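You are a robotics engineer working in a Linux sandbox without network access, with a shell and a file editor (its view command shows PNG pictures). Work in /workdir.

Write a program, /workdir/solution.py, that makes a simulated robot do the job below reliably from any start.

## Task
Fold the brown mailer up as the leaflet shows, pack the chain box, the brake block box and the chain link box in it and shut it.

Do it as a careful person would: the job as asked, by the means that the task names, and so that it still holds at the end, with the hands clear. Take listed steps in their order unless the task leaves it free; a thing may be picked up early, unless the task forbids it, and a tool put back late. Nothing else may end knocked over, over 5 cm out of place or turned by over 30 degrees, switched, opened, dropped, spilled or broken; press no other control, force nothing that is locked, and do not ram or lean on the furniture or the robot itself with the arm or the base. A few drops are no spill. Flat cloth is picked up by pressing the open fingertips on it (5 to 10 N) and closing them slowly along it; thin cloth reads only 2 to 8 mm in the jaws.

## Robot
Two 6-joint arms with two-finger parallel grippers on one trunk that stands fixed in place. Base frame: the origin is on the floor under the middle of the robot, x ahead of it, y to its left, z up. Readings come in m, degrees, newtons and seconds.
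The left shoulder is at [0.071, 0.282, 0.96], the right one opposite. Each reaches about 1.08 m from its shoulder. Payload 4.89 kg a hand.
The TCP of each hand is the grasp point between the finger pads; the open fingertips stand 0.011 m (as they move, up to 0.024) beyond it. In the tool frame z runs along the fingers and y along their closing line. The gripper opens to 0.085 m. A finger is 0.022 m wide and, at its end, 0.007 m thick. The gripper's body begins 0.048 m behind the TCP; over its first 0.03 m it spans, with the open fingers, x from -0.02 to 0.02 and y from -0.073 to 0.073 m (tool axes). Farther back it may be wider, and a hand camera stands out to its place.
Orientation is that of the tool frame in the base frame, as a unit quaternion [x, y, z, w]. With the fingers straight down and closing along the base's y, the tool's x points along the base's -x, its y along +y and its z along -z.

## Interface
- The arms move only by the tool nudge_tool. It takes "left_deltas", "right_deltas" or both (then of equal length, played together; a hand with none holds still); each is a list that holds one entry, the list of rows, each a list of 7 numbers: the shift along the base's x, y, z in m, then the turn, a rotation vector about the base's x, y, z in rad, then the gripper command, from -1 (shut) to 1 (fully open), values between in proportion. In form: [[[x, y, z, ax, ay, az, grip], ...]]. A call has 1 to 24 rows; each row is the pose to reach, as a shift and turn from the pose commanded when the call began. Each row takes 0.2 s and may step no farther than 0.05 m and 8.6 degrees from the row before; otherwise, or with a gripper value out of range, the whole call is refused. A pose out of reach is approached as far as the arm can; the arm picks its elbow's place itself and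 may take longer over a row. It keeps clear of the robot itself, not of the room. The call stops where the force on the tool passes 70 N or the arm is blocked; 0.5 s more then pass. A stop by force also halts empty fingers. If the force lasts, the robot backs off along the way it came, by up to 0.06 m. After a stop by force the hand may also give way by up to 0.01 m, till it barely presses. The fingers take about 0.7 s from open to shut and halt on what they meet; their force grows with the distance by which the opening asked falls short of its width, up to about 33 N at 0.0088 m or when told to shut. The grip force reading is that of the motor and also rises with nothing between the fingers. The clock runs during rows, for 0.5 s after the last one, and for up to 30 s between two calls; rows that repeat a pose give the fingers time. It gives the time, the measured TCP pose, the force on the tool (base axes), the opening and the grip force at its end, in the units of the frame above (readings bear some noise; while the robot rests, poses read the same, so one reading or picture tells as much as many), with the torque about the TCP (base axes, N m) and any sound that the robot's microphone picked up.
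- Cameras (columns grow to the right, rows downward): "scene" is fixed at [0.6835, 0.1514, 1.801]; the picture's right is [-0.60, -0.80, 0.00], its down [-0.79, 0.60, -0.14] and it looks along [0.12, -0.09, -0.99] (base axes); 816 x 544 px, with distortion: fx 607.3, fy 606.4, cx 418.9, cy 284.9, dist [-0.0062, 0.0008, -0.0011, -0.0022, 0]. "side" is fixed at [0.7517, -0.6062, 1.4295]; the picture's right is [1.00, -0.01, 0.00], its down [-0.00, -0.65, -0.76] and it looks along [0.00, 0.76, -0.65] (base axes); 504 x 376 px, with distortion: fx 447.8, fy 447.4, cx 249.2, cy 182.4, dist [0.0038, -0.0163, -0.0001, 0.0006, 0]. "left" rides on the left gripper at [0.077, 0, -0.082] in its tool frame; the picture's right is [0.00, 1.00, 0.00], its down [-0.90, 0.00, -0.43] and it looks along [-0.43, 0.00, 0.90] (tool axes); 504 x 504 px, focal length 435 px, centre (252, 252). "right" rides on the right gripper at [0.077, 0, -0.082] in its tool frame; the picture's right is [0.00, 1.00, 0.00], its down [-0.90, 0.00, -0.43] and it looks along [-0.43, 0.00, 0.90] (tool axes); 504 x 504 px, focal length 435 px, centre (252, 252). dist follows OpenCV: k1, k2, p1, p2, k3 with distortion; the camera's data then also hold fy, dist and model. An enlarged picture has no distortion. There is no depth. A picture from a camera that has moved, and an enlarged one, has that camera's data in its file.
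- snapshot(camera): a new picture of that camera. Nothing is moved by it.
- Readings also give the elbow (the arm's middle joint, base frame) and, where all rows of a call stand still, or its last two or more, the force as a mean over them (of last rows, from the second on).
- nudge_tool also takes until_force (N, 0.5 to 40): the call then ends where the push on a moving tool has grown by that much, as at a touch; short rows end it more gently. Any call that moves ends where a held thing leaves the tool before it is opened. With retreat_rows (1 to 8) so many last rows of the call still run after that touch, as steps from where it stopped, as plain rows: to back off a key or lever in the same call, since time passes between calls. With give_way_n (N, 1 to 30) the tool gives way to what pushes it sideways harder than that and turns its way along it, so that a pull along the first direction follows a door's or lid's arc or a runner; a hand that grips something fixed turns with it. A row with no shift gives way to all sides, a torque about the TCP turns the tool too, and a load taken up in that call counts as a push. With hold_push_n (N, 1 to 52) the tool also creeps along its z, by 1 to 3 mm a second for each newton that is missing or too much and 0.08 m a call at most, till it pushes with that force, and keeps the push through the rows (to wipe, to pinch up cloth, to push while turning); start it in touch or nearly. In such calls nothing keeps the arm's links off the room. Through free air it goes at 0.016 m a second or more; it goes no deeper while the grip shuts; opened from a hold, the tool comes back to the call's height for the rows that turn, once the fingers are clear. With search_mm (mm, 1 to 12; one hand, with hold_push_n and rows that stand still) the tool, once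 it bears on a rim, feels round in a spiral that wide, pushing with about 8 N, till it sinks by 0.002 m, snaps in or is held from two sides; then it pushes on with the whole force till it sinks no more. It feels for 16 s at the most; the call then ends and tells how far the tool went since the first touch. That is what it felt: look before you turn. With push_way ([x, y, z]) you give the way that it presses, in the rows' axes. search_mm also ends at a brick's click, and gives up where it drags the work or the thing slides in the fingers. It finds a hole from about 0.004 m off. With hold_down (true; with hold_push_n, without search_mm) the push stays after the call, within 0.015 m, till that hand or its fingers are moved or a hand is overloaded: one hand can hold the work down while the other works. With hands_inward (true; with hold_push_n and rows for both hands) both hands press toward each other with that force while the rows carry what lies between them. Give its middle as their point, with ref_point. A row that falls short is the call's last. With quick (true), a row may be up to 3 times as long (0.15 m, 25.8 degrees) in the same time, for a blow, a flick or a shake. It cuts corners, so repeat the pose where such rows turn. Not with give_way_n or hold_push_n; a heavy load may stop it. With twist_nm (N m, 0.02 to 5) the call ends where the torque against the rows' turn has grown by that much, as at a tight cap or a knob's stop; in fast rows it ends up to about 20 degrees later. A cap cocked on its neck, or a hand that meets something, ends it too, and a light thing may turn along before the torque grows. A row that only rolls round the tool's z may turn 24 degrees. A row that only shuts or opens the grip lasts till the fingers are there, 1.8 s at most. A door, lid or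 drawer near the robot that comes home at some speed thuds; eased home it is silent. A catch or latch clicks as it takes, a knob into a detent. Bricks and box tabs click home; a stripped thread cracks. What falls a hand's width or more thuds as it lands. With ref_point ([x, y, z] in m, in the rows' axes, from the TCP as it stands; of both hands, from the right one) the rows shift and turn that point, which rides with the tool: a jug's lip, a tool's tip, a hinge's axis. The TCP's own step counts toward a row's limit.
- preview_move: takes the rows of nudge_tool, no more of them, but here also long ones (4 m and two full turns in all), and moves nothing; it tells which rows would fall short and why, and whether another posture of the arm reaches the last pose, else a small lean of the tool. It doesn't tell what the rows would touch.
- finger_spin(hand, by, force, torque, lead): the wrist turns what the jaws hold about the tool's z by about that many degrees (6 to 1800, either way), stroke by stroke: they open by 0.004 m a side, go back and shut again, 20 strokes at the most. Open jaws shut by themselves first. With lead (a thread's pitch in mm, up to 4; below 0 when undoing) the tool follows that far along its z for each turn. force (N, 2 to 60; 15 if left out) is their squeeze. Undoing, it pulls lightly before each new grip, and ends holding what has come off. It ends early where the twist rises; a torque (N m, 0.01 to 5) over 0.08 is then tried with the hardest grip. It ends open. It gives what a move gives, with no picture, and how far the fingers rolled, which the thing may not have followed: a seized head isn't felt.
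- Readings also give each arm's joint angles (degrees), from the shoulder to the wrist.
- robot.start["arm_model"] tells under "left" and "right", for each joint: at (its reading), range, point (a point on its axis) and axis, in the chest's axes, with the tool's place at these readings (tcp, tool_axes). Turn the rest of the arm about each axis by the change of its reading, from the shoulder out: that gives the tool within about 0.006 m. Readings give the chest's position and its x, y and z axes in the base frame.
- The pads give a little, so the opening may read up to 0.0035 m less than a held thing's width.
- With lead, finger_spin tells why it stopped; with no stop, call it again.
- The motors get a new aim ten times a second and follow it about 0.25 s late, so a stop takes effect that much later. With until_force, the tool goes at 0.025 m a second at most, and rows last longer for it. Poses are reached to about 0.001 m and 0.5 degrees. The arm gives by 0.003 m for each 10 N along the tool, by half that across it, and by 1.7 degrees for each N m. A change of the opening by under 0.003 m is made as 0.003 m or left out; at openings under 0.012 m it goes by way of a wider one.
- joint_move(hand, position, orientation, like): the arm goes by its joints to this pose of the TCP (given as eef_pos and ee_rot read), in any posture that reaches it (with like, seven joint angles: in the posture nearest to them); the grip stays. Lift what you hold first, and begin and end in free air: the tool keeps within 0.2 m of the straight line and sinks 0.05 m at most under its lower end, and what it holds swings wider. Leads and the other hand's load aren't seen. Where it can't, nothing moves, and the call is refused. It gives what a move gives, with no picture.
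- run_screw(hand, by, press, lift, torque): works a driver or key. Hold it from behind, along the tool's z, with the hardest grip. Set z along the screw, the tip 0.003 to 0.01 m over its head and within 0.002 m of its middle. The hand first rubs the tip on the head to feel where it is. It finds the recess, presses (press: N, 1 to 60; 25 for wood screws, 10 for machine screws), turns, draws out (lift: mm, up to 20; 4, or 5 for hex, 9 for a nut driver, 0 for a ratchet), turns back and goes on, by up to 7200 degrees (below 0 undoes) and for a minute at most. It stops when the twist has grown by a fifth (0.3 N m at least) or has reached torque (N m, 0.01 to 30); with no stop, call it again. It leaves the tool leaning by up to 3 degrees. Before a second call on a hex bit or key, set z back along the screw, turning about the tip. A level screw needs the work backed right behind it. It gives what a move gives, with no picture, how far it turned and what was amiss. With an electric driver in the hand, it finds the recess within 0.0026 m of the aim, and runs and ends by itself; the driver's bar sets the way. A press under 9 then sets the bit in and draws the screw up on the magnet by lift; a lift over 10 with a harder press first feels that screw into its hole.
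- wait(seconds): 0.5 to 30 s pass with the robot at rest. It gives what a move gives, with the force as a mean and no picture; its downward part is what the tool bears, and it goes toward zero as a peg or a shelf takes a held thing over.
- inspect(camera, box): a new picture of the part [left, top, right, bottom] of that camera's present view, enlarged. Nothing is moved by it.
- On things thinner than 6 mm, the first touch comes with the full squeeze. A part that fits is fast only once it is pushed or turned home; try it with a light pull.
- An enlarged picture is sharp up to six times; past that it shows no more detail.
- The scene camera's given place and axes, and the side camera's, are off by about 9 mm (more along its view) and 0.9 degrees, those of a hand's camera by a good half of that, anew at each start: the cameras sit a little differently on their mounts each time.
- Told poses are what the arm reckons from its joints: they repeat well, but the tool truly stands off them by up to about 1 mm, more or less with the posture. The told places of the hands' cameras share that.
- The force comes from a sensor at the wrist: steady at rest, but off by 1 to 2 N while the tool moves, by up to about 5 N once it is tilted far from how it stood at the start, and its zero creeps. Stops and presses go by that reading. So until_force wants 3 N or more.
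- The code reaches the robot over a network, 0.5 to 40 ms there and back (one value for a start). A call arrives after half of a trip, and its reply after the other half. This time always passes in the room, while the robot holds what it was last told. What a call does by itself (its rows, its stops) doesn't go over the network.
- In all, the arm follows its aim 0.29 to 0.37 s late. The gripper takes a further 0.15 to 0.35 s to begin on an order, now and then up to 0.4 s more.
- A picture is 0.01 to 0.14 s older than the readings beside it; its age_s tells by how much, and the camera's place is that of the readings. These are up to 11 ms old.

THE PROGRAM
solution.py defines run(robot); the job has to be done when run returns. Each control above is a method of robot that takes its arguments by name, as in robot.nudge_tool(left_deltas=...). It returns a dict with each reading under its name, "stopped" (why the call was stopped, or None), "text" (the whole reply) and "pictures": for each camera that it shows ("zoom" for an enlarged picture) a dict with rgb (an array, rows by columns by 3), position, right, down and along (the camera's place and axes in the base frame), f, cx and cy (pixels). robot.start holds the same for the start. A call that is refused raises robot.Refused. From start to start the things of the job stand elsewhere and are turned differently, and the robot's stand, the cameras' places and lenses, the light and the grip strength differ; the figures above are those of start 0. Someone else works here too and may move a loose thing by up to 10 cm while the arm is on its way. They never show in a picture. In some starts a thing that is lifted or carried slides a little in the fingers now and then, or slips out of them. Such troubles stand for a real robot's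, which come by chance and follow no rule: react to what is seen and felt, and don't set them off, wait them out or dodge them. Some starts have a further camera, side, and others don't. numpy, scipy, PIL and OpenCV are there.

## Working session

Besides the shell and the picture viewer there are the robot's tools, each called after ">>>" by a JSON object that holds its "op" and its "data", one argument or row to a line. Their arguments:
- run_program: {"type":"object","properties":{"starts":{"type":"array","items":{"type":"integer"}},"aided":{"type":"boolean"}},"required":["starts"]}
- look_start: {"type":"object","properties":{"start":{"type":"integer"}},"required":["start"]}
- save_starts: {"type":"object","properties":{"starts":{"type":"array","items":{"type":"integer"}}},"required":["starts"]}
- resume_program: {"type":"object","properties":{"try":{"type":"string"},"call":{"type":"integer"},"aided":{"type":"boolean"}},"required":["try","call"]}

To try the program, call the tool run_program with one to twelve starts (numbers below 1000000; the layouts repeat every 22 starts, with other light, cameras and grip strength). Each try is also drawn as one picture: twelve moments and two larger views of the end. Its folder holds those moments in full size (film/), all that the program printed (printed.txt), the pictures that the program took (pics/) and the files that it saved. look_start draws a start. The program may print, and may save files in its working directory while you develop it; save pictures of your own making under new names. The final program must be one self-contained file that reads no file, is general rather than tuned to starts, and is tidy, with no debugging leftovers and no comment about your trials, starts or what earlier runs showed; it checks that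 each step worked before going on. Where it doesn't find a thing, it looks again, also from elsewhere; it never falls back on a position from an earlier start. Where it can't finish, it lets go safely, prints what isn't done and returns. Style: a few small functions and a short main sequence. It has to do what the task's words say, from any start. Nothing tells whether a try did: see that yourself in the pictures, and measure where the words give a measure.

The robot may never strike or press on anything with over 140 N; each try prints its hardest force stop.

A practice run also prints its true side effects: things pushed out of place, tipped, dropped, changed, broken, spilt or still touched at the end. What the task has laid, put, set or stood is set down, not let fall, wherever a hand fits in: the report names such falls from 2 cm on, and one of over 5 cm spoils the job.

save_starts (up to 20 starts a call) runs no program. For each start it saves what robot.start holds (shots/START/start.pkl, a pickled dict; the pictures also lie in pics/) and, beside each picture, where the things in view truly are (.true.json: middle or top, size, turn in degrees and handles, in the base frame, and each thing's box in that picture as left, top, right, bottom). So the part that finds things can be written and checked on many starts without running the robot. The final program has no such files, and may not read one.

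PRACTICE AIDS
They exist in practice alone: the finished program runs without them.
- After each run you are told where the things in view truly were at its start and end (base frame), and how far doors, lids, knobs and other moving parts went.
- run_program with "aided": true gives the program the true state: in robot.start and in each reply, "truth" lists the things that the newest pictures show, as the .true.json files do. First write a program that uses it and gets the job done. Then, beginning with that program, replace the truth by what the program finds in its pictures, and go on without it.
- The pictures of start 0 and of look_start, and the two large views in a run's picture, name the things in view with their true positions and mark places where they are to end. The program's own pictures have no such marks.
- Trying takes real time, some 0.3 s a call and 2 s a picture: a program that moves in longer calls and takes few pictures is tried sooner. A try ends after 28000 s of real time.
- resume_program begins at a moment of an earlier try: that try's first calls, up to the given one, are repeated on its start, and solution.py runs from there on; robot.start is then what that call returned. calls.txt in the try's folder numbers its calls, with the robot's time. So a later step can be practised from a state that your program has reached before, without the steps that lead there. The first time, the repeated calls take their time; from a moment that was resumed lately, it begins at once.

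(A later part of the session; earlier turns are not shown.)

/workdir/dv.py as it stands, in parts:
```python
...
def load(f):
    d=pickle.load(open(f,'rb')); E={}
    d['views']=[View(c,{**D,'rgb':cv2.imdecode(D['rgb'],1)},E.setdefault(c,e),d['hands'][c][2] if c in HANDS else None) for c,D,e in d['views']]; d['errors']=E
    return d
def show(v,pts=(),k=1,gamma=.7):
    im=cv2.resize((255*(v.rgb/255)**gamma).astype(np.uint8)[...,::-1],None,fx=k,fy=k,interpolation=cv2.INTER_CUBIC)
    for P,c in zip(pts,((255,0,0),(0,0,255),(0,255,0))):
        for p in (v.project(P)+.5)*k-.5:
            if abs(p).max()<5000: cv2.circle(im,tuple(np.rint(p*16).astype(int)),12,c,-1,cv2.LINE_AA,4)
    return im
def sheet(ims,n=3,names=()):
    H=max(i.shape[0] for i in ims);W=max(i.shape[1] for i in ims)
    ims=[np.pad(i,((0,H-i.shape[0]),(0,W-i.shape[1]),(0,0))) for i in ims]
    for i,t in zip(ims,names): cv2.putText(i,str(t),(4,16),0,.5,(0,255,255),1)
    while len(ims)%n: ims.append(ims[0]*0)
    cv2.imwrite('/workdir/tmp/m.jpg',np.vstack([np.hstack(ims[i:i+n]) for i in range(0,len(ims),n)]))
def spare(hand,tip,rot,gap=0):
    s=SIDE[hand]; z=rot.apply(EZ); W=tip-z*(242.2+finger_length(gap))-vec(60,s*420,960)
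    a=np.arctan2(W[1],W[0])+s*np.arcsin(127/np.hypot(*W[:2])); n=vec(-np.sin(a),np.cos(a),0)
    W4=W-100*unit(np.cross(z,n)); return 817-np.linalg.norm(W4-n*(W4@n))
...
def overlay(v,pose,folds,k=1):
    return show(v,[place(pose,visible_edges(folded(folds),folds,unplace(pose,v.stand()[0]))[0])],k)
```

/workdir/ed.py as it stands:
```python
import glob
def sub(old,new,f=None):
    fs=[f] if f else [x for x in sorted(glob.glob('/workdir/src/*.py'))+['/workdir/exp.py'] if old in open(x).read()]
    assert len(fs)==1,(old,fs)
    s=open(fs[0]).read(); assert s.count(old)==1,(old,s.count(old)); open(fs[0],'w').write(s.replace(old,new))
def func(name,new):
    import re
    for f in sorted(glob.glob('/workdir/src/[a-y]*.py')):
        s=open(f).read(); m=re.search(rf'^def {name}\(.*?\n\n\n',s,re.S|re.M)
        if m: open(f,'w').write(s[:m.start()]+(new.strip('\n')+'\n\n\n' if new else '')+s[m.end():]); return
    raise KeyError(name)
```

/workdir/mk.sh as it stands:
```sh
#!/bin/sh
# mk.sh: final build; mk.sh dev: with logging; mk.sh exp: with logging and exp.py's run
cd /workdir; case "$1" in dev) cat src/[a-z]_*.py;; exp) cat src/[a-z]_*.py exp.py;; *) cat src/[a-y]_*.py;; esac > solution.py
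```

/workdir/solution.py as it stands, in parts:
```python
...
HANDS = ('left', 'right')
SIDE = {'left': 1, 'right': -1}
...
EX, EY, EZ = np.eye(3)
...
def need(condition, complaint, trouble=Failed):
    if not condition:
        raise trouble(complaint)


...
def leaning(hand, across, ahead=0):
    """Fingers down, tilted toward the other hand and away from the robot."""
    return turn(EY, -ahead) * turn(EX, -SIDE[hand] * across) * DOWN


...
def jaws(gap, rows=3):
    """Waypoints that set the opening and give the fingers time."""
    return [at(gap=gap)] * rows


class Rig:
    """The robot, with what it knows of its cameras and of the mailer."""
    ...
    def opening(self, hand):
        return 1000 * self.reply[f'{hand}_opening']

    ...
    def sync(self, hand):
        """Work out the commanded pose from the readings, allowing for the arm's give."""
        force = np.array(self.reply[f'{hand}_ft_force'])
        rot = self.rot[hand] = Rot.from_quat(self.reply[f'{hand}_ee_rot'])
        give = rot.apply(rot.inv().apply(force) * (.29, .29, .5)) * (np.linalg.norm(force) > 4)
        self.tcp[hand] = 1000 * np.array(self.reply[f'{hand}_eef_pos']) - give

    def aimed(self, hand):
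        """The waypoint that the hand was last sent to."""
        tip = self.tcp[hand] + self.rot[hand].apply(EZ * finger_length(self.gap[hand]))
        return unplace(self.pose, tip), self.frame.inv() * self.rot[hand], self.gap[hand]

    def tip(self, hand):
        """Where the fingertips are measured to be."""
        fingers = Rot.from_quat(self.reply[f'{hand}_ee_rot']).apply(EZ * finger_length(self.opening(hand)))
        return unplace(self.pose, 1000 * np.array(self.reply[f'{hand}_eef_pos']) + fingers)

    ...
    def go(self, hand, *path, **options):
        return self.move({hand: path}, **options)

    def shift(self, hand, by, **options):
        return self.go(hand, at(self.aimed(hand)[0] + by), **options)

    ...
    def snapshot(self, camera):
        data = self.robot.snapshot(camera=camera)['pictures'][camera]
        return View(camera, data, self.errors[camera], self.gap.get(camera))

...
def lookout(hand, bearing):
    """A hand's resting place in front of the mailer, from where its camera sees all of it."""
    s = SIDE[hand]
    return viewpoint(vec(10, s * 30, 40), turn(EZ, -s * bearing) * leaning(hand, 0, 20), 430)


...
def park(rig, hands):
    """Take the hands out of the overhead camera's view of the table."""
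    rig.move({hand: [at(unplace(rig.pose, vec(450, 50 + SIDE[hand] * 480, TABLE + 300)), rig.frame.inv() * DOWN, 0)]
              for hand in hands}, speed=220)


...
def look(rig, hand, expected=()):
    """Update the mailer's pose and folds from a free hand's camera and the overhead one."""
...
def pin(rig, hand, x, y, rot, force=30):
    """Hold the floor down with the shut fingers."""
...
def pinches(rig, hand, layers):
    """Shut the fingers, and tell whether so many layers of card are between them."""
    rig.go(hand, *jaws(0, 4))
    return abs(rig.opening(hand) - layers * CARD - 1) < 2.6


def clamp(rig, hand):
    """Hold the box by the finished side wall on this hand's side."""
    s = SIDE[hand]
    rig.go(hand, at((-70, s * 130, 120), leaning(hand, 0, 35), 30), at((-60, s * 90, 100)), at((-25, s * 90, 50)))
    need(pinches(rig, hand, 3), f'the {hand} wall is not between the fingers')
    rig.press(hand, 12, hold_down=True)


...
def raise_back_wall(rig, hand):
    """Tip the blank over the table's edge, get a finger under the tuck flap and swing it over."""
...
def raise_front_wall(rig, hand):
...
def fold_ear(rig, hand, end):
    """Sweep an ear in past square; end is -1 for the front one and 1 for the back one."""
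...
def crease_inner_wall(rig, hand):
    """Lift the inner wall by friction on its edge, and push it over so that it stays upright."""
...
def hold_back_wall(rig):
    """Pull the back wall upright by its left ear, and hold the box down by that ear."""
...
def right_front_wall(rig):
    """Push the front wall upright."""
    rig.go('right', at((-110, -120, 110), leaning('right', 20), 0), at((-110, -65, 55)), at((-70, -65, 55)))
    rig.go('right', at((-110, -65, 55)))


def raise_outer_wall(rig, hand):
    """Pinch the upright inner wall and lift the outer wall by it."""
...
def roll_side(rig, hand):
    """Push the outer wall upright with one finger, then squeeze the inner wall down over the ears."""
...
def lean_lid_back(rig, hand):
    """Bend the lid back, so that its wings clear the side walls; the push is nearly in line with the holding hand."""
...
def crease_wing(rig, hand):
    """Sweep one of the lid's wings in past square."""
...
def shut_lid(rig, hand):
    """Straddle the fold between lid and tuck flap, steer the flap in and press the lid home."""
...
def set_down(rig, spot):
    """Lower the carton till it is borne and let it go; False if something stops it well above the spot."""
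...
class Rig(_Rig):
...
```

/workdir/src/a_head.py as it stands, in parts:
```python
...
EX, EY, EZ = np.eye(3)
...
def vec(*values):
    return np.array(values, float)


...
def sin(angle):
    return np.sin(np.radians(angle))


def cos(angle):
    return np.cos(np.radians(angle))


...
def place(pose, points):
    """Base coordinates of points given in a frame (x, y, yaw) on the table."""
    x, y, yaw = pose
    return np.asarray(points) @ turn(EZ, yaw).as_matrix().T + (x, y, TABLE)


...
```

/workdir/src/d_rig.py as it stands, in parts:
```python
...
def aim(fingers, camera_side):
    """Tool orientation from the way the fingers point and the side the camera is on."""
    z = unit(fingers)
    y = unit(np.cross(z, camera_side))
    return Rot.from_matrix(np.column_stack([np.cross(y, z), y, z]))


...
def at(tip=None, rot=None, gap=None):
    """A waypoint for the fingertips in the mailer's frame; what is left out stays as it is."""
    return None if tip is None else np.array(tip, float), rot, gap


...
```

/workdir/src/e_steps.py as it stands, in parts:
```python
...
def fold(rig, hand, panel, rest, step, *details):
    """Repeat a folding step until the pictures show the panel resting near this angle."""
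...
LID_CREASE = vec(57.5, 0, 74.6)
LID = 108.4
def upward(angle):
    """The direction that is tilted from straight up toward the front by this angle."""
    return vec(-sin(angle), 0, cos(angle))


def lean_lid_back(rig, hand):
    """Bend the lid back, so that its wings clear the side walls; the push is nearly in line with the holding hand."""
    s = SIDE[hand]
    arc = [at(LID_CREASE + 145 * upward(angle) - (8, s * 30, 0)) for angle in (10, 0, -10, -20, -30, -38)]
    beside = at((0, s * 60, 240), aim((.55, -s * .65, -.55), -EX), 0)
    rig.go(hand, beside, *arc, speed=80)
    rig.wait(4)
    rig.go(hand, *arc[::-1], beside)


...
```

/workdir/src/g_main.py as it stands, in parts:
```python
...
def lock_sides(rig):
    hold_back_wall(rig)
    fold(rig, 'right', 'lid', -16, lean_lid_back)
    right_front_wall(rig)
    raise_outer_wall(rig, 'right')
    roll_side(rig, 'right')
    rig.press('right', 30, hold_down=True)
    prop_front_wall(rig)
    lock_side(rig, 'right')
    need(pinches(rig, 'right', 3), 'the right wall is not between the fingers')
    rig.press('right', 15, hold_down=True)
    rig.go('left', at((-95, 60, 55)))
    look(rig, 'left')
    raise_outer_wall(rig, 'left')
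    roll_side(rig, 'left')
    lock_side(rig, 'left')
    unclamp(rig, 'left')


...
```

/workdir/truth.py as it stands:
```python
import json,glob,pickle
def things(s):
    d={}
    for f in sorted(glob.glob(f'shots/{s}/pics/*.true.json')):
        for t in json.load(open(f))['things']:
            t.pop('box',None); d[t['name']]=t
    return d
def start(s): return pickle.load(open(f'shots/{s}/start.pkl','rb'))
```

```bash
cd /workdir && ./G 067_start8 125 160; echo ...; ./G 067_start8 255; echo; ./G 067_start13 245; ls runs/067_start8 | head -30; ls runs | tail
```

```text
  fit 0.43
126 lean_lid_back:5 R(129,31,195) F(-1,-1,4) M=0,0,0 l=-37 tf=-3
127 lean_lid_back:5 R(138,31,189) F(-1,0,3) M=1,0,0 l=-41
128 lean_lid_back:6 wait 
129 lean_lid_back:7 R(-1,-58,240) l=-22 tf=-2
  fit 0.42
133 right_front_wall:2 R(-70,-64,55) M=0,0,0 fw=89
134 right_front_wall:3 R(-111,-64,54) fw=82
135 raise_outer_wall:9 R(-15,-179,46) o40.4 rwt=1
136 pinches:2 R(-15,-181,45) o3.2 riw=80 rwt=0
137 raise_outer_wall:11 R(-17,-128,105) F(-3,-1,0) o4.0 riw=60 row=51
138 raise_outer_wall:12 wait 
139 raise_outer_wall:14 R(-15,-155,86) F(-3,1,0) o4.0 M=1,0,0 rfe=91 riw=68 row=31
140 raise_outer_wall:15 R(-14,-150,136) o30.0 riw=72
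  fit 0.31
144 roll_side:9 R(-12,-140,57) F(-1,-1,3) o70.9 M=0,0,0 riw=103 row=30 rwt=2
145 roll_side:10 R(-10,-77,78) F(1,-2,2) o58.4 riw=90 row=86
146 roll_side:11 R(-7,-71,50) o48.4 riw=121 row=90 rwt=4 >> stopped in row 6 (right hand): the held thing left the tool
147 roll_side:11 R(-7,-71,50) F(1,1,2) o48.4 riw=122
148 roll_side:13 R(-8,-77,47) F(0,2,2) o35.6 bw=91 rbe=91 riw=132 rwt=7
149 roll_side:13 R(-8,-83,46) F(1,6,1) o24.4 lbe=88 rbe=90 rfe=90 riw=134 rwt=16
150 roll_side:13 R(-7,-88,46) F(2,5,1) o17.2 M=0,-1,1 rbe=91 riw=129 rwt=34
151 roll_side:13 R(-7,-90,46) F(2,2,2) o13.7 riw=126 rwt=44
152 roll_side:13 R(-8,-91,46) F(2,-1,2) o10.4 rbe=90 riw=124 rwt=53
153 roll_side:15 R(0,-89,15) F(1,-1,4) o15.6 M=1,-2,1 lbe=87 riw=122 rwt=51
154 roll_side:16 R(0,-92,14) F(0,-5,4) o9.2 rwt=58
155 lock_sides:6 R(0,-92,14) F(-7,-11,30) o9.2 lbe=88 riw=121 rwt=59
156 prop_front_wall:3 L(-71,61,54) F(-5,1,0) o14.4 M=5,1,0 riw=119 rwt=61
157 lock_side:3 R(3,-89,13) F(-2,-2,36) o9.2 M=6,1,0 riw=118 rwt=62
158 lock_side:3 R(3,-89,12) F(-4,-5,50) o9.2 M=6,1,-1 riw=116 rwt=64
159 lock_side:4 R(2,-87,8) F(-5,0,45) o20.0 M=6,1,0 bw=87 fw=84 riw=92 rwt=88 >> heard: click, click
160 lock_side:10 R(-3,-90,44) o20.0 M=5,0,-2 fw=87
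...
255 pick_carton:11 R(235,-349,11) o42.0 clb=(235,-348,18)
256 pick_carton:13 R(234,-349,111) o42.0 clb=(234,-348,117)
257 pack:7 R(-3,-11,110) o41.6 clb=(-4,-11,117)t1
258 set_down:3 R(1,-10,41) F(-1,1,2) o41.6 clb=(0,-11,47)
259 set_down:6 R(1,-11,40) o48.0 clb=(0,-11,48)
260 set_down:7 R(-5,-11,109) o48.0
  clb@39 1.08 [1.6 2.9 0. ]
262 leave_mailer:3 R(-25,-170,108) o48.0
  fit 0.46 rwt+4
266 crease_wing:7 R(106,-130,93) F(-2,-1,2) M=-1,0,1
267 crease_wing:8 R(60,-39,119) F(-2,-1,4) cb=(1,-10,12) bbb=(3,-9,30) clb=(1,-9,48) M=1,2,2 l=-25 lwt=93 rw=170
268 crease_wing:10 wait  M=1,2,1
269 crease_wing:11 R(52,-200,156) F(-2,-1,2) cb=(0,-11,12) bbb=(2,-9,30) clb=(1,-10,48) M=0,1,1 l=-22 rw=94
  fit 0.46 rwt+4
273 clamp:3 R(-25,-90,50) o30.4 clb=(-1,-11,48) M=0,0,0
274 pinches:2 R(-25,-90,50) o9.6 riw=94
275 clamp:5 R(-25,-90,50) F(0,0,10) o9.6 clb=(-1,-11,47)
276 unclamp:2 L(-71,138,127) F(-2,-2,0) o24.4 cb=(-2,-12,12) M=-1,0,0 lwt=92
277 look:5 L(-90,114,324) clb=(-1,-11,48)
  fit 0.47 riw-4 rwt+4
280 crease_tuck_flap:8 L(126,38,269) o60.1 cb=(-1,-13,12) M=0,-1,0 tf=-1 >> left hand out of reach, approached as far as the arm can: row 12 (row 12: joint 3 at its end (1 is at the shoulder); short b
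281 let_go:10 R(-71,-90,210) o24.4 cb=(-3,-6,12) bbb=(0,-5,30) clb=(-2,-6,47) M=-2,5,-1 fw=89 l=-21 rwt=85
282 park:2 R(-260,-621,300)
283 let_go:10 L(128,38,275) F(3,1,0) o75.1 >> left hand out of reach, approached as far as the arm can: row 4 (row 4: joint 3 at its end (1 is at the shoulder); short by 0.009 m and 0.0 degrees)

245 set_down:3 R(0,-10,40) o41.6 clb=(5,-10,48)
246 set_down:6 R(0,-10,40) o48.1
247 set_down:7 R(-4,-10,110) o48.1
  clb@39 1.07 [-3.  -0.6 -2. ]
249 leave_mailer:3 R(-25,-170,110) o48.1 clb=(5,-10,47)
250 look:5 R(-90,-114,323) clb=(5,-10,48)
  fit 0.46
253 crease_wing:7 R(106,-129,95) F(-3,0,-3) clb=(5,-9,47)
254 crease_wing:8 R(59,-39,117) F(-3,-1,-2) cb=(1,-3,12) bbb=(7,-8,30) clb=(7,-8,47) M=2,2,1 l=-24 lwt=93 riw=89 rw=171
255 crease_wing:10 wait  bbb=(6,-8,30) clb=(7,-8,48) M=2,2,0
256 crease_wing:11 R(51,-200,155) F(-3,1,-3) cb=(0,-3,12) bbb=(6,-9,30) clb=(6,-8,48) M=1,2,0 l=-21 rw=95
257 look:5 R(-91,-114,323) cb=(0,-4,12) clb=(6,-8,47) M=1,1,0
  fit 0.47
260 clamp:3 R(-25,-90,50) o30.4 bbb=(4,-10,30) clb=(5,-9,48) M=1,0,0
261 pinches:2 R(-25,-90,50) o9.6 clb=(4,-10,48) riw=90
262 clamp:5 R(-25,-90,49) F(0,0,11) o9.6 clb=(5,-10,47)
263 unclamp:2 L(-70,141,124) o24.4 clb=(4,-9,47) M=0,0,0 lwt=92
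264 look:5 L(-91,114,323) cb=(-1,-4,12) clb=(4,-9,48) M=1,1,0
  fit 0.40 l-4
267 crease_tuck_flap:8 L(129,39,267) o60.3 cb=(-1,-5,12) M=-1,0,0 tf=-1 >> left hand out of reach, approached as far as the arm can: row 12 (row 12: joint 3 at its end (1 is at the shoulder); short by
268 let_go:10 R(-72,-90,210) o24.4 cb=(-3,1,12) bbb=(2,-5,30) clb=(2,-5,47) M=-2,6,-2 rw=94 rwt=90
269 park:2 R(-254,-628,299)
270 let_go:10 L(131,40,274) o75.7 >> left hand out of reach, approached as far as the arm can: row 4 (row 4: joint 3 at its end (1 is at the shoulder); short by 0.009 m and 0.0 degrees)
calls.txt
film
film.png
log.txt
pics
printed.txt
solution.py
v_018_cal.pkl
v_020_carton.pkl
v_029_look.pkl
v_045_look.pkl
v_055_look.pkl
v_062_look.pkl
v_069_look.pkl
v_080_look.pkl
v_089_look.pkl
v_096_look.pkl
v_103_look.pkl
v_114_look.pkl
v_118_look.pkl
v_125_look.pkl
v_132_look.pkl
v_143_look.pkl
v_166_look.pkl
v_175_look.pkl
v_197_look.pkl
v_204_look.pkl
v_206_carton.pkl
v_208_carton.pkl
v_210_carton.pkl
065_start13
065_start16
065_start20
065_start8
066_start13
066_start20
066_start8
067_start13
067_start20
067_start8
```

```bash
cd /workdir && ./G 067_start20 0 50; ./G 067_start20 255
```

```text
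1 park:2 L(450,530,300) R(450,-430,300) M=756,227,-20
5 survey:13 L(6,130,262) M=28,11,-20
7 survey:13 L(5,-130,263)
9 survey:13 L(85,43,258)
11 survey:13 L(40,37,261)
13 park:2 L(-279,314,300)
14 survey:13 R(-7,-127,225) F(0,3,0)
16 survey:13 R(-61,-130,251)
18 park:2 R(-278,-645,300)
19 park:2 L(-391,178,300) R(-60,-722,300) M=1,0,0
  cb@9 1.26 [-1.5  1.5  2. ]
  bbb@9 1.08 [-0.5  1.5 -1. ]
  clb@9 1.02 [1. 3. 0.]
21 slide_blank:9 L(81,160,70) R(-80,-159,70)
22 slide_blank:9 L(80,160,6) R(-80,-159,6)
23 slide_blank:11 L(80,160,1) R(-80,-159,-2)
24 slide_blank:14 L(-30,197,-1) F(1,4,3) R(-76,-129,-3) F(-45,3,5) M=-51,35,17 fw=-1
25 slide_blank:16 L(-39,219,150) R(-34,-225,152) M=7,-18,-1 lfe=1 rfe=1
  fit 0.51
29 slide_blank:9 L(81,159,70) R(-82,-160,70) M=1,0,0 lw=1
30 slide_blank:9 L(81,159,6) R(-81,-159,6)
31 slide_blank:11 L(81,159,3) R(-81,-160,0) F(-1,0,5)
32 slide_blank:14 L(61,169,-1) F(2,0,6) R(-73,-132,0) F(2,2,2) M=-5,18,1 rfe=0
33 slide_blank:16 L(-41,220,151) R(-40,-221,149) M=1,0,0
  fit 0.52
37 raise_back_wall:8 L(250,115,28) F(-1,0,2) R(-125,-31,11) F(0,3,1) M=0,0,0
38 raise_back_wall:10 R(-124,-31,-8) F(1,3,4) M=-2,0,0t12 bw=-1 fw=-4
39 raise_back_wall:11 L(249,59,28) F(-1,1,2) M=-3,-1,0t12
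40 raise_back_wall:12 L(252,59,18) R(-124,-31,13) F(0,3,0) M=-2,-2,-1t7 bw=0 fw=-1
41 raise_back_wall:14 R(-60,-10,60) F(-2,4,0)
42 pin:2 R(-31,0,14) F(-2,4,1) M=-2,-2,-1t5 bw=2 fw=0 l=2
43 pin:3 R(-30,0,10) F(-6,-1,29) M=-2,-2,-1 bw=9 fw=1 l=5 lw=3
44 pin:5 R(-30,0,10) F(0,1,30)
45 raise_back_wall:16 L(-67,59,144) F(5,0,5) bw=131 l=6 lw=5 tf=-1
46 raise_back_wall:17 L(193,59,133) F(1,-1,6) bw=55 l=1
47 raise_back_wall:18 L(192,219,131) F(-2,-1,2)
48 raise_back_wall:19 L(0,230,199)
49 raise_back_wall:20 R(14,-21,43) F(0,3,1) M=-5,-3,-1
255 set_down:3 R(0,-10,40) o41.2 clb=(2,-10,48) M=-1,-1,-1
256 set_down:6 R(0,-10,40) o47.6 clb=(1,-10,48)
257 set_down:7 R(-4,-10,110) o47.6 clb=(2,-10,48)
  clb@39 1.15 [-0.3  0.9  3. ]
259 leave_mailer:3 R(-24,-170,110) o47.6
260 look:5 R(-90,-114,323) clb=(1,-10,48)
  fit 0.45 lwt-4
263 crease_wing:7 R(106,-128,96) F(0,3,2) bbb=(3,-10,30) M=0,-1,-1
264 crease_wing:8 R(60,-39,118) F(-1,3,2) cb=(2,-6,12) bbb=(5,-9,30) clb=(4,-8,47) M=2,1,1 l=-24 liw=87 rw=172
265 crease_wing:10 wait  clb=(4,-8,48) M=2,1,0
266 crease_wing:11 R(52,-200,156) F(0,3,1) cb=(1,-6,12) bbb=(4,-10,30) clb=(3,-9,48) M=1,0,0 l=-21 rw=95
267 look:5 R(-91,-114,323) F(-1,3,0)
  fit 0.47 lwt-4
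270 clamp:3 R(-25,-90,50) F(-2,3,0) o29.6 M=0,0,0
271 pinches:2 R(-24,-91,50) o9.6 clb=(2,-9,47) riw=93
272 clamp:5 R(-24,-90,50) F(-4,0,12) o9.6 clb=(2,-9,48)
273 unclamp:2 L(-69,140,122) o24.4 bbb=(2,-9,30) clb=(2,-8,47) M=-1,0,0 lwt=93
  fit 0.44
277 crease_tuck_flap:8 L(104,49,272) o52.8 M=0,-1,0 tf=-1 >> left hand out of reach, approached as far as the arm can: row 11 (row 11: joint 3 at its end (1 is at the shoulder); short by 0.02 m and 7.
278 let_go:10 R(-70,-91,209) F(-2,3,0) o24.4 cb=(-2,-7,12) bbb=(1,-11,30) clb=(0,-10,47) M=-2,-1,-1 rwt=87
279 park:2 R(-295,-576,300)
280 let_go:10 L(106,51,281) o67.6 >> left hand out of reach, approached as far as the arm can: row 4 (row 4: joint 3 at its end (1 is at the shoulder); short by 0.009 m and 0.0 degrees)
```

```bash
cd /workdir && cat > t1.py <<'E'
from dv import *
s=1
def pinch(lid, flap, depth=32, gap=0, lean=0, back=0,y=30):
    along = upward(lid + flap); f=-along*cos(lean)-s*EY*sin(lean)
    return at(LID_CREASE + LID * upward(lid) + depth * along + EY * s * y - f*back, aim(f, s * EY*cos(lean)-along*sin(lean)), gap)
for pose in (vec(676,213,0),vec(726,156,0),vec(735,150,0)):
  for lean in (0,15,25,35,45):
    o=[]
    for w in (pinch(-21,0,32,60,lean,60),pinch(-21,0,32,60,lean),pinch(-23,10,32,0,lean),pinch(-30,60,32,0,lean),pinch(-38,108,32,0,lean),pinch(-10,0,32,60,lean,60),pinch(-10,0,32,60,lean)):
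        o.append(spare('left',place(pose,w[0]),w[1],w[2]))
    print(pose,lean,np.array(o))
E
python3 t1.py; ./G 059_start12 | tail -30; ls runs | head -100 | tr '\n' ' '
```

```text
[676. 213.   0.] 0 [ -3.2  37.1  72.2 288.3 372.1  75.9 109.5]
[676. 213.   0.] 15 [ 16.   53.6  88.6 302.5 384.3  95.  125.9]
[676. 213.   0.] 25 [ 30.9  66.4 100.2 305.7 378.6 108.1 137.2]
[676. 213.   0.] 35 [ 46.8  80.2 111.9 303.6 362.8 120.8 148.2]
[676. 213.   0.] 45 [ 63.1  94.1 123.  296.4 339.9 132.2 158.2]
[726. 156.   0.] 0 [-60.9 -22.1  12.9 224.1 302.6  18.3  50.1]
[726. 156.   0.] 15 [-36.7  -1.3  33.6 241.8 318.4  42.7  70.9]
[726. 156.   0.] 25 [-18.4  14.5  48.3 247.4 315.5  59.4  85.2]
[726. 156.   0.] 35 [  1.1  31.2  63.1 247.8 302.2  75.9  99.4]
[726. 156.   0.] 45 [ 21.   48.3  77.5 243.1 280.1  91.3 112.8]
[735. 150.   0.] 0 [-70.5 -31.9   3.1 213.7 291.8   8.8  40.3]
[735. 150.   0.] 15 [-45.9 -10.8  24.2 231.7 307.7  33.6  61.4]
[735. 150.   0.] 25 [-27.3   5.2  39.1 237.5 305.   50.6  76. ]
[735. 150.   0.] 35 [ -7.5  22.3  54.2 238.  291.9  67.4  90.4]
[735. 150.   0.] 45 [ 12.7  39.6  68.8 233.4 269.9  83.1 104.1]
start@460 L(43,201,155) F(3,0,1) R(-26,-89,51) F(0,-1,12) o9.7 M=0,0,1y-1t0 bw=89 fw=89 l=-17 lfe=90 liw=88 llw=95 lwt=91 riw=89 rlw=94 row=90 rwt=92
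over@466 l=-16 tf=58
(-18, 72, 0, 50)@472 M=-2,1,1y-1t0 l=-14 low=90 rwt=91 tf=65
(-16, 85, 0, 50)@473 L(92,15,198) F(0,0,1) o85.3 bw=90 l=-12 tf=80
(-8, 100, 0, 40)@474 L(73,15,183) F(1,0,1) o85.3 l=-6 tf=98
(5, 112, 0, 25)@476 L(43,15,166) F(0,2,2) o68.0 l=7 tf=112
(8, 112, 0, 0)@478 L(26,15,162) F(0,0,2) o42.5 l=10 llw=94 tf=114
(20, 113)@480 L(11,15,149) F(-1,0,3) o46.1 bw=91 l=19 tf=115
(30, 113)@482 L(1,15,136) F(0,1,3) o49.0 l=24 tf=116
(40, 113)@483 L(-7,15,125) F(-1,0,4) o50.0 l=33 tf=117
(50, 113)@484 L(-15,15,112) F(-1,0,2) o50.4 l=44 tf=118
(57, 113)@485 L(-20,15,103) F(-2,0,2) o50.4 l=52
(64, 110)@487 L(-21,15,93) F(-2,0,2) o56.2 l=58 tf=114
(64, 25)@489 L(-39,15,87) F(0,0,0) o85.3 M=-5,1,1y-1t0 tf=107
(72, 18)@490 L(-44,15,85) F(-1,0,2) o85.3 l=65 tf=106
(80, 10)@491 L(-48,15,81) F(-1,0,2) o85.3 l=75 tf=101
(86, 4)@492 L(-50,15,78) F(-1,1,2) o85.7 l=83 tf=96
(91, 0)@493 L(-50,15,76) F(0,1,3) o85.7 l=88 tf=91
rel@494 L(-50,15,134) F(0,0,-1) o85.3
rel@505 L(-50,15,135) F(0,0,-1) o85.3
003_start0 004_start0 005_start12 006_start12 007_start12 008_start12 009_start12 010_start12 011_start12 012_start12 013_start12 014_start12 015_start12 016_start12 017_start12 018_start12 019_start12 020_start12 021_start12 022_start12 023_start12 024_start12 025_start12 026_start12 027_start12 028_start12 029_start12 030_start12 031_start12 032_start12 033_start12 034_start1 034_start15 034_start5 034_start8 035_start12 036_start12 037_start12 038_start12 039_start12 040_start12 041_start12 042_start12 043_start12 044_start12 045_start12 046_start12 047_start12 048_start12 049_start12 050_start12 051_start12 052_start12 053_start12 054_start12 055_start12 056_start12 057_start12 058_start12 059_start12 060_start1 060_start17 060_start19 060_start24 060_start38 060_start8 061_start1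 061_start5 062_start1 062_start5 063_start1 063_start5 064_start1 064_start19 064_start5 064_start8 065_start13 065_start16 065_start20 065_start8 066_start13 066_start20 066_start8 067_start13 067_start20 067_start8 
```

```bash
cd /workdir && cat dry.py; cat exp.py | head -40; head -30 runs/067_start20/calls.txt | cut -c1-220
```

```text
"dry run of the steps with a perfect fake robot: least reach to spare per step"
from dv import *
class Fake:
    Refused=KeyError
    def __init__(s):
        s.st={'pictures':{},'text':'','stopped':None}; s.worst={}
        for h in HANDS: s.st.update({h+'_eef_pos':vec(.55,.3+SIDE[h]*.25,1),h+'_ee_rot':[0,1,0,0],h+'_opening':0,h+'_ft_force':np.zeros(3)})
        s.start=s.st
    def wait(s,**k): return s.st
    def nudge_tool(s,**k):
        f=sys._getframe(1)
        while 'self' in f.f_locals: f=f.f_back
        for h in HANDS:
            if h+'_deltas' not in k: continue
            p,R=s.st[h+'_eef_pos'],Rot.from_quat(s.st[h+'_ee_rot']); last=np.zeros(3)
            for r in np.array(k[h+'_deltas'][0]):
                P,Q=p+r[:3],Rot.from_rotvec(r[3:6])*R; key=(f.f_code.co_name,h)
                if np.linalg.norm(r[:3]-last)>.05: print('LONG',key,np.linalg.norm(r[:3]-last))
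                last=r[:3]; s.worst[key]=min(s.worst.get(key,999),spare(h,P*1000+Q.apply(EZ*24),Q))
            s.st.update({h+'_eef_pos':P,h+'_ee_rot':Q.as_quat(),h+'_opening':(r[6]+1)*.0425})
        return s.st
for pose in ((726,280,0),(676,325,0),(676,215,0)):
    F=Fake(); rig=Rig(F); rig.pose=vec(*pose); rig.folds={'back wall':60,'lid':0}
    def t(f,*a):
        try: f(rig,*a)
        except Failed as e: pass
    t(raise_back_wall,'left'); t(pin,'right',25,-20,leaning('right',35,5)); t(raise_front_wall,'left')
    for h in HANDS: rig.go(h,lookout(h)); t(fold_ear,h,-1); t(fold_ear,h,1); t(crease_inner_wall,h)
    t(hold_back_wall); t(right_front_wall)
    for h in HANDS: t(raise_outer_wall,h); t(roll_side,h); t(crease_wing,h); t(clamp,h)
    t(prop_front_wall); t(crease_tuck_flap,'left'); t(shut_lid,'left')
    print(pose,{k:round(v) for k,v in F.worst.items() if v<60})
from truth import *
w=[]
for s in range(22):
    for n in CARTONS:
        t=things(s)[n]; p=vec(t['centre'][0]*1000,t['centre'][1]*1000,t['yaw'])
        w.append(([round(spare('right',place(rig.pose,a),r,g)) for a,r,g in grasp(rig,n,p)],s,n))
print(sorted(w)[:6])
for p in ((771,308),(760,342),(792,215)):
    print([round(spare('right',*(lambda a:(place((*p,0),a[0]),a[1]))(viewpoint(vec(x,y,0),turn(EZ,yaw)*leaning('right',0,ah),380)))) for x,y,yaw,ah in ((40, 0, 70, 28), (20, -130, 0, 15))])
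print(spare('right',vec(60+880,-420,855),DOWN,50))
def run(robot):
    rig=Rig(robot)
    try:
        survey(rig); rig.pose=vec(720,150,0)
        for n,l,a,c in zip(CARTONS,(3,21,39),(90,0,0),(8,2,2)): pack(rig,n,l,a,c)
    except (Failed,robot.Refused) as e: print('FAILED',e)
    let_go(rig)
1 2.1 s nudge_tool
2 2.1 s snapshot
3 3.0 s inspect
4 3.0 s inspect
5 5.5 s nudge_tool
6 5.5 s snapshot
7 7.7 s nudge_tool
8 7.7 s snapshot
9 10.2 s nudge_tool
10 10.2 s snapshot
11 14.8 s nudge_tool
12 14.8 s snapshot
13 17.9 s nudge_tool
14 21.5 s nudge_tool
15 21.5 s snapshot
16 24.2 s nudge_tool
17 24.2 s snapshot
18 27.4 s nudge_tool
19 35.9 s nudge_tool
20 35.9 s snapshot
21 42.6 s nudge_tool
22 43.9 s nudge_tool
23 45.5 s nudge_tool
24 50.7 s nudge_tool
25 53.2 s nudge_tool
26 55.4 s nudge_tool
27 55.4 s snapshot
28 55.5 s inspect
29 58.9 s nudge_tool
30 60.2 s nudge_tool
```

```bash
cd /workdir && cat > res.py <<'E'
"""res.py RUN CALL 'bearing hands' 'statements': build solution.py to resume RUN at CALL (a nudge call) with the Rig's state"""
import sys,glob,pickle,subprocess
run,call,bearing,code=sys.argv[1],int(sys.argv[2]),sys.argv[3].split(),sys.argv[4]
E={}
for f in sorted(glob.glob(f'/workdir/runs/{run}/v_*_look.pkl')):
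    d=pickle.load(open(f,'rb')); E.update({c:e.tolist() for c,_,e in d['views']})
    if int(f.split('/v_')[1][:3])<=call: last=d
pose,folds=last['fit']
subprocess.run(['sh','/workdir/mk.sh','dev'])
open('/workdir/solution.py','a').write(f'''
def run(robot):
    robot.start['pictures']={{c:robot.snapshot(camera=c)['pictures'][c] for c in ('scene','left','right')}}
    rig=Rig(robot); rig.pose=vec(*{pose.tolist()}); rig.folds={ {k:float(v) for k,v in folds.items()} }
    rig.errors={{c:vec(*e) for c,e in {E}.items()}}; rig.bearing=set({bearing})
    for h in rig.bearing: rig.gap[h]=0
    if rig.folds.get('right wall top',0)>60: rig.loose-={{'front wall','back wall'}}
    try:
        {code}
    except (Failed,robot.Refused) as e: print('FAILED',e)
    let_go(rig)
''')
E
cat > e1.py <<'E'
from ed import *
func('crease_tuck_flap','''
def crease_tuck_flap(rig, hand):
    """Slide the open fingers onto the flap from the side, pinch it and turn it in past square."""
    s, first = SIDE[hand], (rig.folds['lid'], rig.folds.get('tuck flap', 0))

    def pinch(lid, flap, y=30, gap=0):
        along = upward(lid + flap)
        return at(LID_CREASE + LID * upward(lid) + 36 * along + EY * s * y, aim(-along - .55 * s * EY, s * EY), gap)

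    rig.go(hand, at((0, s * 130, 260)), pinch(*first, 125, 50), pinch(*first, gap=50))
    need(pinches(rig, hand, 1), 'the tuck flap is not between the fingers')
    rig.go(hand, *[pinch(*angles) for angles in np.linspace(first, (-38, 108), 11)])
    rig.wait(6)
    rig.go(hand, pinch(-30, 85), pinch(-22, 65))
    rig.go(hand, *jaws(40, 2), pinch(-22, 65, 125, 40))
''')
func('let_go','''
def let_go(rig):
    """Set down what is carried, open the fingers and take both hands clear."""
    def release(hand):
        rig.sync(hand)
        if rig.loaded:
            set_down(rig, at(rig.tip(hand) * (1, 1, 0)))
        rig.go(hand, at(rig.tip(hand)), *jaws(min(85, rig.opening(hand) + 15)))

    def back_out(hand):
        rig.shift(hand, -rig.aimed(hand)[1].apply(EZ * 70), speed=80)

    def rise(hand):
        x, y, z = rig.tip(hand)
        rig.go(hand, at((min(x, 0), y, max(z, 240))), speed=100)

    for hand in reversed(HANDS):
        for move in (release, back_out, rise) if rig.tip(hand)[2] < 280 else ():
            with contextlib.suppress(Failed, rig.robot.Refused):
                move(hand)
        with contextlib.suppress(Failed, rig.robot.Refused):
            park(rig, [hand])
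''')
E
python3 e1.py; cat > dry.py <<'E'
"dry run of the steps with a perfect fake robot: least reach to spare per step"
from dv import *
import dv
class Fake:
    Refused=KeyError
    def __init__(s):
        s.st={'pictures':{},'text':'','stopped':None}; s.worst={}
        for h in HANDS: s.st.update({h+'_eef_pos':vec(.55,.1+SIDE[h]*.25,1),h+'_ee_rot':[0,1,0,0],h+'_opening':0,h+'_ft_force':np.zeros(3)})
        s.start=s.st
    def wait(s,**k): return s.st
    def nudge_tool(s,**k):
        f=sys._getframe(1)
        while 'self' in f.f_locals: f=f.f_back
        for h in HANDS:
            if h+'_deltas' not in k: continue
            p,R=s.st[h+'_eef_pos'],Rot.from_quat(s.st[h+'_ee_rot']); last=np.zeros(3)
            for r in np.array(k[h+'_deltas'][0]):
                P,Q=p+r[:3],Rot.from_rotvec(r[3:6])*R; key=(f.f_code.co_name,h[0])
                if np.linalg.norm(r[:3]-last)>.05: print('LONG',key,np.linalg.norm(r[:3]-last))
                last=r[:3]; s.worst[key]=min(s.worst.get(key,999),spare(h,P*1000+Q.apply(EZ*24),Q))
            s.st.update({h+'_eef_pos':P,h+'_ee_rot':Q.as_quat(),h+'_opening':(r[6]+1)*.0425})
        return s.st
dv.need=lambda *a:None
dv.look=lambda rig,h,e=(): [rig.go(h,lookout(h,b)) for b in (25,50,40)]
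def new(pose):
    F=Fake(); rig=Rig(F); rig.pose=vec(*pose); rig.folds={'back wall':60,'lid':-22,'tuck flap':0}; return F,rig
for pose in ((726,280,0),(726,215,0),(676,325,0),(676,215,0)):
    F,rig=new(pose); dv.place_blank=lambda r:None
    raise_back_wall(rig,'left'); pin(rig,'right',25,-20,leaning('right',35,5)); raise_front_wall(rig,'left')
    for h in HANDS: dv.look(rig,h); fold_ear(rig,h,-1); fold_ear(rig,h,1); crease_inner_wall(rig,h)
    lean_lid_back(rig,'right'); hold_back_wall(rig); right_front_wall(rig)
    for h in HANDS: raise_outer_wall(rig,h); roll_side(rig,h); clamp(rig,h)
    print(pose,{k:round(v) for k,v in F.worst.items() if v<60})
for pose in ((726,156,0),(735,150,-3),(676,213,0)):
    F,rig=new(pose); dv.look(rig,'left'); crease_tuck_flap(rig,'left'); rig.folds['tuck flap']=61
    for h in HANDS: dv.look(rig,h); crease_wing(rig,h); clamp(rig,h)
    dv.look(rig,'left'); shut_lid(rig,'left')
    print(pose,{k:round(v) for k,v in F.worst.items() if v<60})
E
python3 dry.py
```

```text
(726, 280, 0) {('raise_back_wall', 'l'): 32, ('crease_inner_wall', 'r'): 51, ('lean_lid_back', 'r'): 17, ('raise_outer_wall', 'r'): 25, ('roll_side', 'r'): 44}
(726, 215, 0) {('raise_back_wall', 'l'): 48, ('lean_lid_back', 'r'): 58}
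(676, 325, 0) {('crease_inner_wall', 'r'): 58, ('lean_lid_back', 'r'): 22, ('raise_outer_wall', 'r'): 21, ('roll_side', 'r'): 44}
(676, 215, 0) {}
(726, 156, 0) {('crease_tuck_flap', 'l'): 10, ('pinches', 'l'): 10, ('crease_wing', 'l'): 48, ('shut_lid', 'l'): 35}
(735, 150, -3) {('crease_tuck_flap', 'l'): -10, ('pinches', 'l'): -10, ('crease_wing', 'l'): 18, ('shut_lid', 'l'): 22}
(676, 213, 0) {('crease_tuck_flap', 'l'): 59}
```

```bash
cd /workdir && cat > e1.py <<'E'
from ed import *
sub("(10, 0, -10, -20, -30, -38)","(10, 0, -10, -20, -30)")
sub("aim(-along - .55 * s * EY, s * EY)","aim(-along - .7 * s * EY, s * EY)")
sub("fold(rig, 'right', 'lid', -16,","fold(rig, 'right', 'lid', -15,")
E
python3 e1.py; python3 dry.py | tail -3; python3 res.py 067_start20 274 right "fold(rig, 'left', 'tuck flap', 61, crease_tuck_flap); fold(rig, 'left', 'left wing', 94, crease_wing); unclamp(rig, 'right'); look(rig, 'right'); fold(rig, 'left', 'lid', 90, shut_lid)"; sed -n 270,277p runs/067_start20/calls.txt
```

```text
(726, 156, 0) {('crease_tuck_flap', 'l'): 20, ('pinches', 'l'): 20, ('crease_wing', 'l'): 48, ('shut_lid', 'l'): 35}
(735, 150, -3) {('crease_tuck_flap', 'l'): -2, ('pinches', 'l'): 0, ('crease_wing', 'l'): 18, ('shut_lid', 'l'): 22}
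(676, 213, 0) {}
270 576.4 s nudge_tool
271 578.4 s nudge_tool
272 580.0 s nudge_tool
273 582.6 s nudge_tool
274 584.9 s nudge_tool
275 584.9 s snapshot
276 584.9 s inspect
277 589.1 s nudge_tool
```

>>> {"op": "resume_program", "data": {
  "try": "067_start20",
  "call": 274,
  "aided": true
}}

```text
start 20: the program ran to its end; ended at 667 s after 34 calls; force stops 0; side effects: none; picture: runs/068_start20/film.png
truly, at the start (base frame, m): brown mailer middle [0.756, 0.227, 0.741], turned -110.0 degrees; chain box middle [0.932, -0.122, 0.758], turned -98.0 degrees; brown mailer inside top [0.76, 0.226, 0.743], turned -110.0 degrees; brake block box middle [0.844, -0.113, 0.758], turned -103.0 degrees; chain link box middle [0.762, -0.09, 0.757], turned -96.0 degrees; brown mailer left front ear middle [0.71, 0.367, 0.741], turned to -0.0 degrees (shut 90.0, open 0.0); brown mailer left wall top middle [0.815, 0.386, 0.741], turned to 0.0 degrees (shut 90.0, open 0.0); brown mailer left outer wall middle [0.801, 0.349, 0.741], turned to -0.0 degrees (shut 90.0, open 0.0); brown mailer left inner wall middle [0.829, 0.423, 0.741], turned to 0.0 degrees (shut 90.0, open 0.0); brown mailer front wall middle [0.669, 0.259, 0.741], turned to -0.0 degrees (shut 90.0, open 0.0); brown mailer left back ear middle [0.882, 0.303, 0.741], turned to 0.0 degrees (shut 90.0, open 0.0); brown mailer right front ear middle [0.63, 0.151, 0.741], turned to -0.0 degrees (shut 90.0, open 0.0); brown mailer back wall middle [0.843, 0.195, 0.741], turned to -0.0 degrees (shut 90.0, open 0.0); brown mailer right inner wall middle [0.683, 0.031, 0.741], turned to 0.0 degrees (shut 90.0, open 0.0); order board middle [0.845, -0.108, 0.744], turned -100.0 degrees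; brown mailer right outer wall middle [0.711, 0.105, 0.741], turned to -0.0 degrees (shut 90.0, open 0.0)
truly, at the end (base frame, m): brown mailer middle [0.722, 0.157, 0.741], turned -87.0 degrees; chain box middle [0.723, 0.151, 0.752], turned -87.0 degrees; brake block box middle [0.725, 0.147, 0.77], turned -178.0 degrees
truly, parts that move: brown mailer left front ear turns from 90 (shut) to 0 (open) degrees: -0 at the start, -5.7 to 164.7 on the way, 89.5 at the end; brown mailer left wall top turns from 90 (shut) to 0 (open) degrees: 0 at the start, -0.1 to 94.9 on the way, 92.3 at the end; brown mailer left outer wall turns from 90 (shut) to 0 (open) degrees: -0 at the start, -0.1 to 90.4 on the way, 89.6 at the end; brown mailer left inner wall turns from 90 (shut) to 0 (open) degrees: 0 at the start, 0 to 148.6 on the way, 87.1 at the end; brown mailer front wall turns from 90 (shut) to 0 (open) degrees: -0 at the start, -4.4 to 137.8 on the way, 89.3 at the end; brown mailer left back ear turns from 90 (shut) to 0 (open) degrees: 0 at the start, 0 to 162.3 on the way, 89.5 at the end; brown mailer right front ear turns from 90 (shut) to 0 (open) degrees: -0 at the start, -5.7 to 165.3 on the way, 89.5 at the end; brown mailer back wall turns from 90 (shut) to 0 (open) degrees: -0 at the start, -1.2 to 130.6 on the way, 91 at the end
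```

```bash
cd /workdir && ./G 068_start20; cat runs/068_start20/printed.txt; python3 -c "
import cv2;i=cv2.imread('runs/068_start20/film.png');print(i.shape);cv2.imwrite('tmp/m.jpg',cv2.resize(i,None,fx=.6,fy=.6,interpolation=cv2.INTER_AREA))"; ls runs/068_start20/film runs/068_start20/pics
```

```text
1 crease_tuck_flap:8 L(113,30,207) o50.4 M=-1,0,0 bw=89 fw=89 l=-21 lfe=90 liw=87 lw=5 rbe=90 rfe=90 riw=93 row=90 rw=95 rwt=88 tf=-1
2 pinches:2 L(114,31,207) F(-2,1,2) o2.8 M=-1,1,0 l=-22 tf=0
3 crease_tuck_flap:10 L(90,30,174) F(-1,-1,6) o2.8 bbb=(3,-9,30) M=0,1,0 bw=88 l=-34 tf=106
4 crease_tuck_flap:11 wait  tf=107
5 crease_tuck_flap:12 L(74,30,201) F(-1,-1,3) o2.8 bbb=(2,-9,30) bw=90 l=-23 tf=66
6 crease_tuck_flap:13 L(74,125,201) o40.0 cb=(0,-5,12) clb=(2,-8,48) M=-1,1,0 l=-21 tf=62
7 look:5 L(-89,115,323) clb=(2,-8,47)
  fit 0.38 tf+9
10 crease_wing:7 L(106,131,96) cb=(0,-6,12) clb=(1,-10,47) M=0,0,-1 lbe=90 lwt=92
11 crease_wing:8 L(59,40,117) F(-2,2,3) cb=(1,-8,12) bbb=(3,-12,30) clb=(3,-11,47) M=1,-2,-2 l=-24 lw=169
12 crease_wing:10 wait  bbb=(3,-11,30) clb=(2,-11,47)
13 crease_wing:11 L(49,201,154) F(-1,0,3) clb=(2,-10,48) M=1,-1,-1 bw=89 l=-21 lw=96
14 look:5 L(-90,115,323) cb=(1,-7,12) bbb=(2,-11,30) M=0,0,-1
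  fit 0.41 l-4 tf+10
17 unclamp:2 R(-70,-140,123) F(-1,3,0) o24.4 cb=(0,-6,12) clb=(2,-10,47) M=0,0,0 rwt=86
18 look:5 R(-91,-115,323) F(-1,3,0) low=90 lw=95
  fit 0.44 tf+11
21 shut_lid:20 L(112,16,209) o84.0 M=1,-1,0 l=-18
22 shut_lid:21 L(26,16,162) F(-1,1,4) o42.8 bw=90 l=14 tf=111
23 shut_lid:23 L(-21,16,92) F(-3,-1,6) o54.0 cb=(1,-7,12) clb=(3,-10,47) M=2,-1,0 bw=91 l=60
24 shut_lid:26 L(-50,16,74) F(-1,0,3) o85.2 cb=(-1,-6,12) bbb=(1,-11,30) clb=(1,-10,47) M=-1,0,1 l=90 tf=90
25 shut_lid:27 wait 
26 shut_lid:28 L(-51,16,133) o84.8
  fit 0.49 rwt+4 tf-6
30 park:2 R(-302,-572,299) M=1,-1,0
31 park:2 L(-251,386,300)
(1000, 1280, 3)
runs/068_start20/film:
00_0s.png
01_27s.png
02_59s.png
03_92s.png
04_117s.png
05_159s.png
06_222s.png
07_292s.png
08_364s.png
09_457s.png
10_569s.png
11_667s.png

runs/068_start20/pics:
317_scene.json
317_scene.png
318_left.json
318_left.png
319_right.json
319_right.png
327_left.json
327_left.png
328_zoom.json
328_zoom.png
335_left.json
335_left.png
336_zoom.json
336_zoom.png
339_right.json
339_right.png
340_zoom.json
340_zoom.png
349_left.json
349_left.png
350_zoom.json
350_zoom.png
```

View /workdir/tmp/m.jpg

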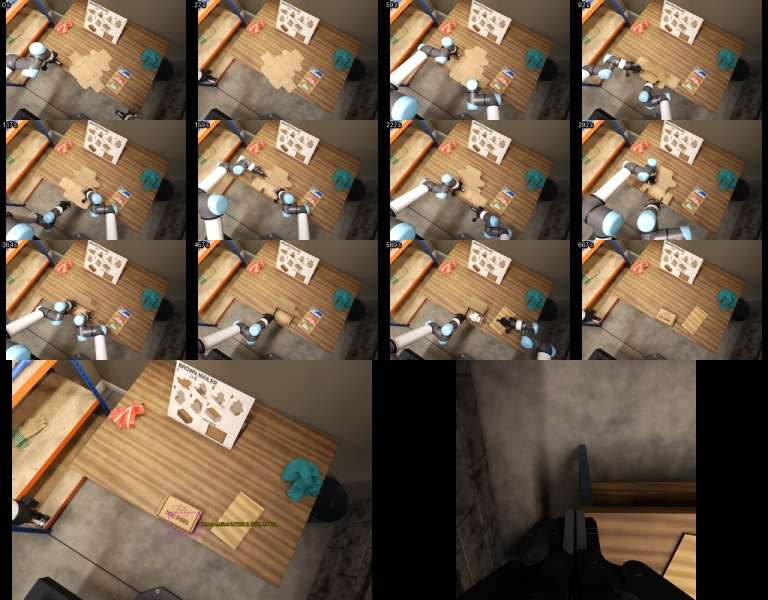

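```bash
cd /workdir && cat > t1.py <<'E'
from dv import *
fs=sorted(glob.glob('runs/068_start20/v_*look.pkl')); ims=[]
d=load(fs[2]); ims+=[overlay(v,*d['fit'],k=504/v.rgb.shape[0]) for v in d['views']]
d=load(fs[-1]); ims+=[show(d['views'][0])]
sheet(ims,3)
E
python3 t1.py
```

```text
(no output)
```

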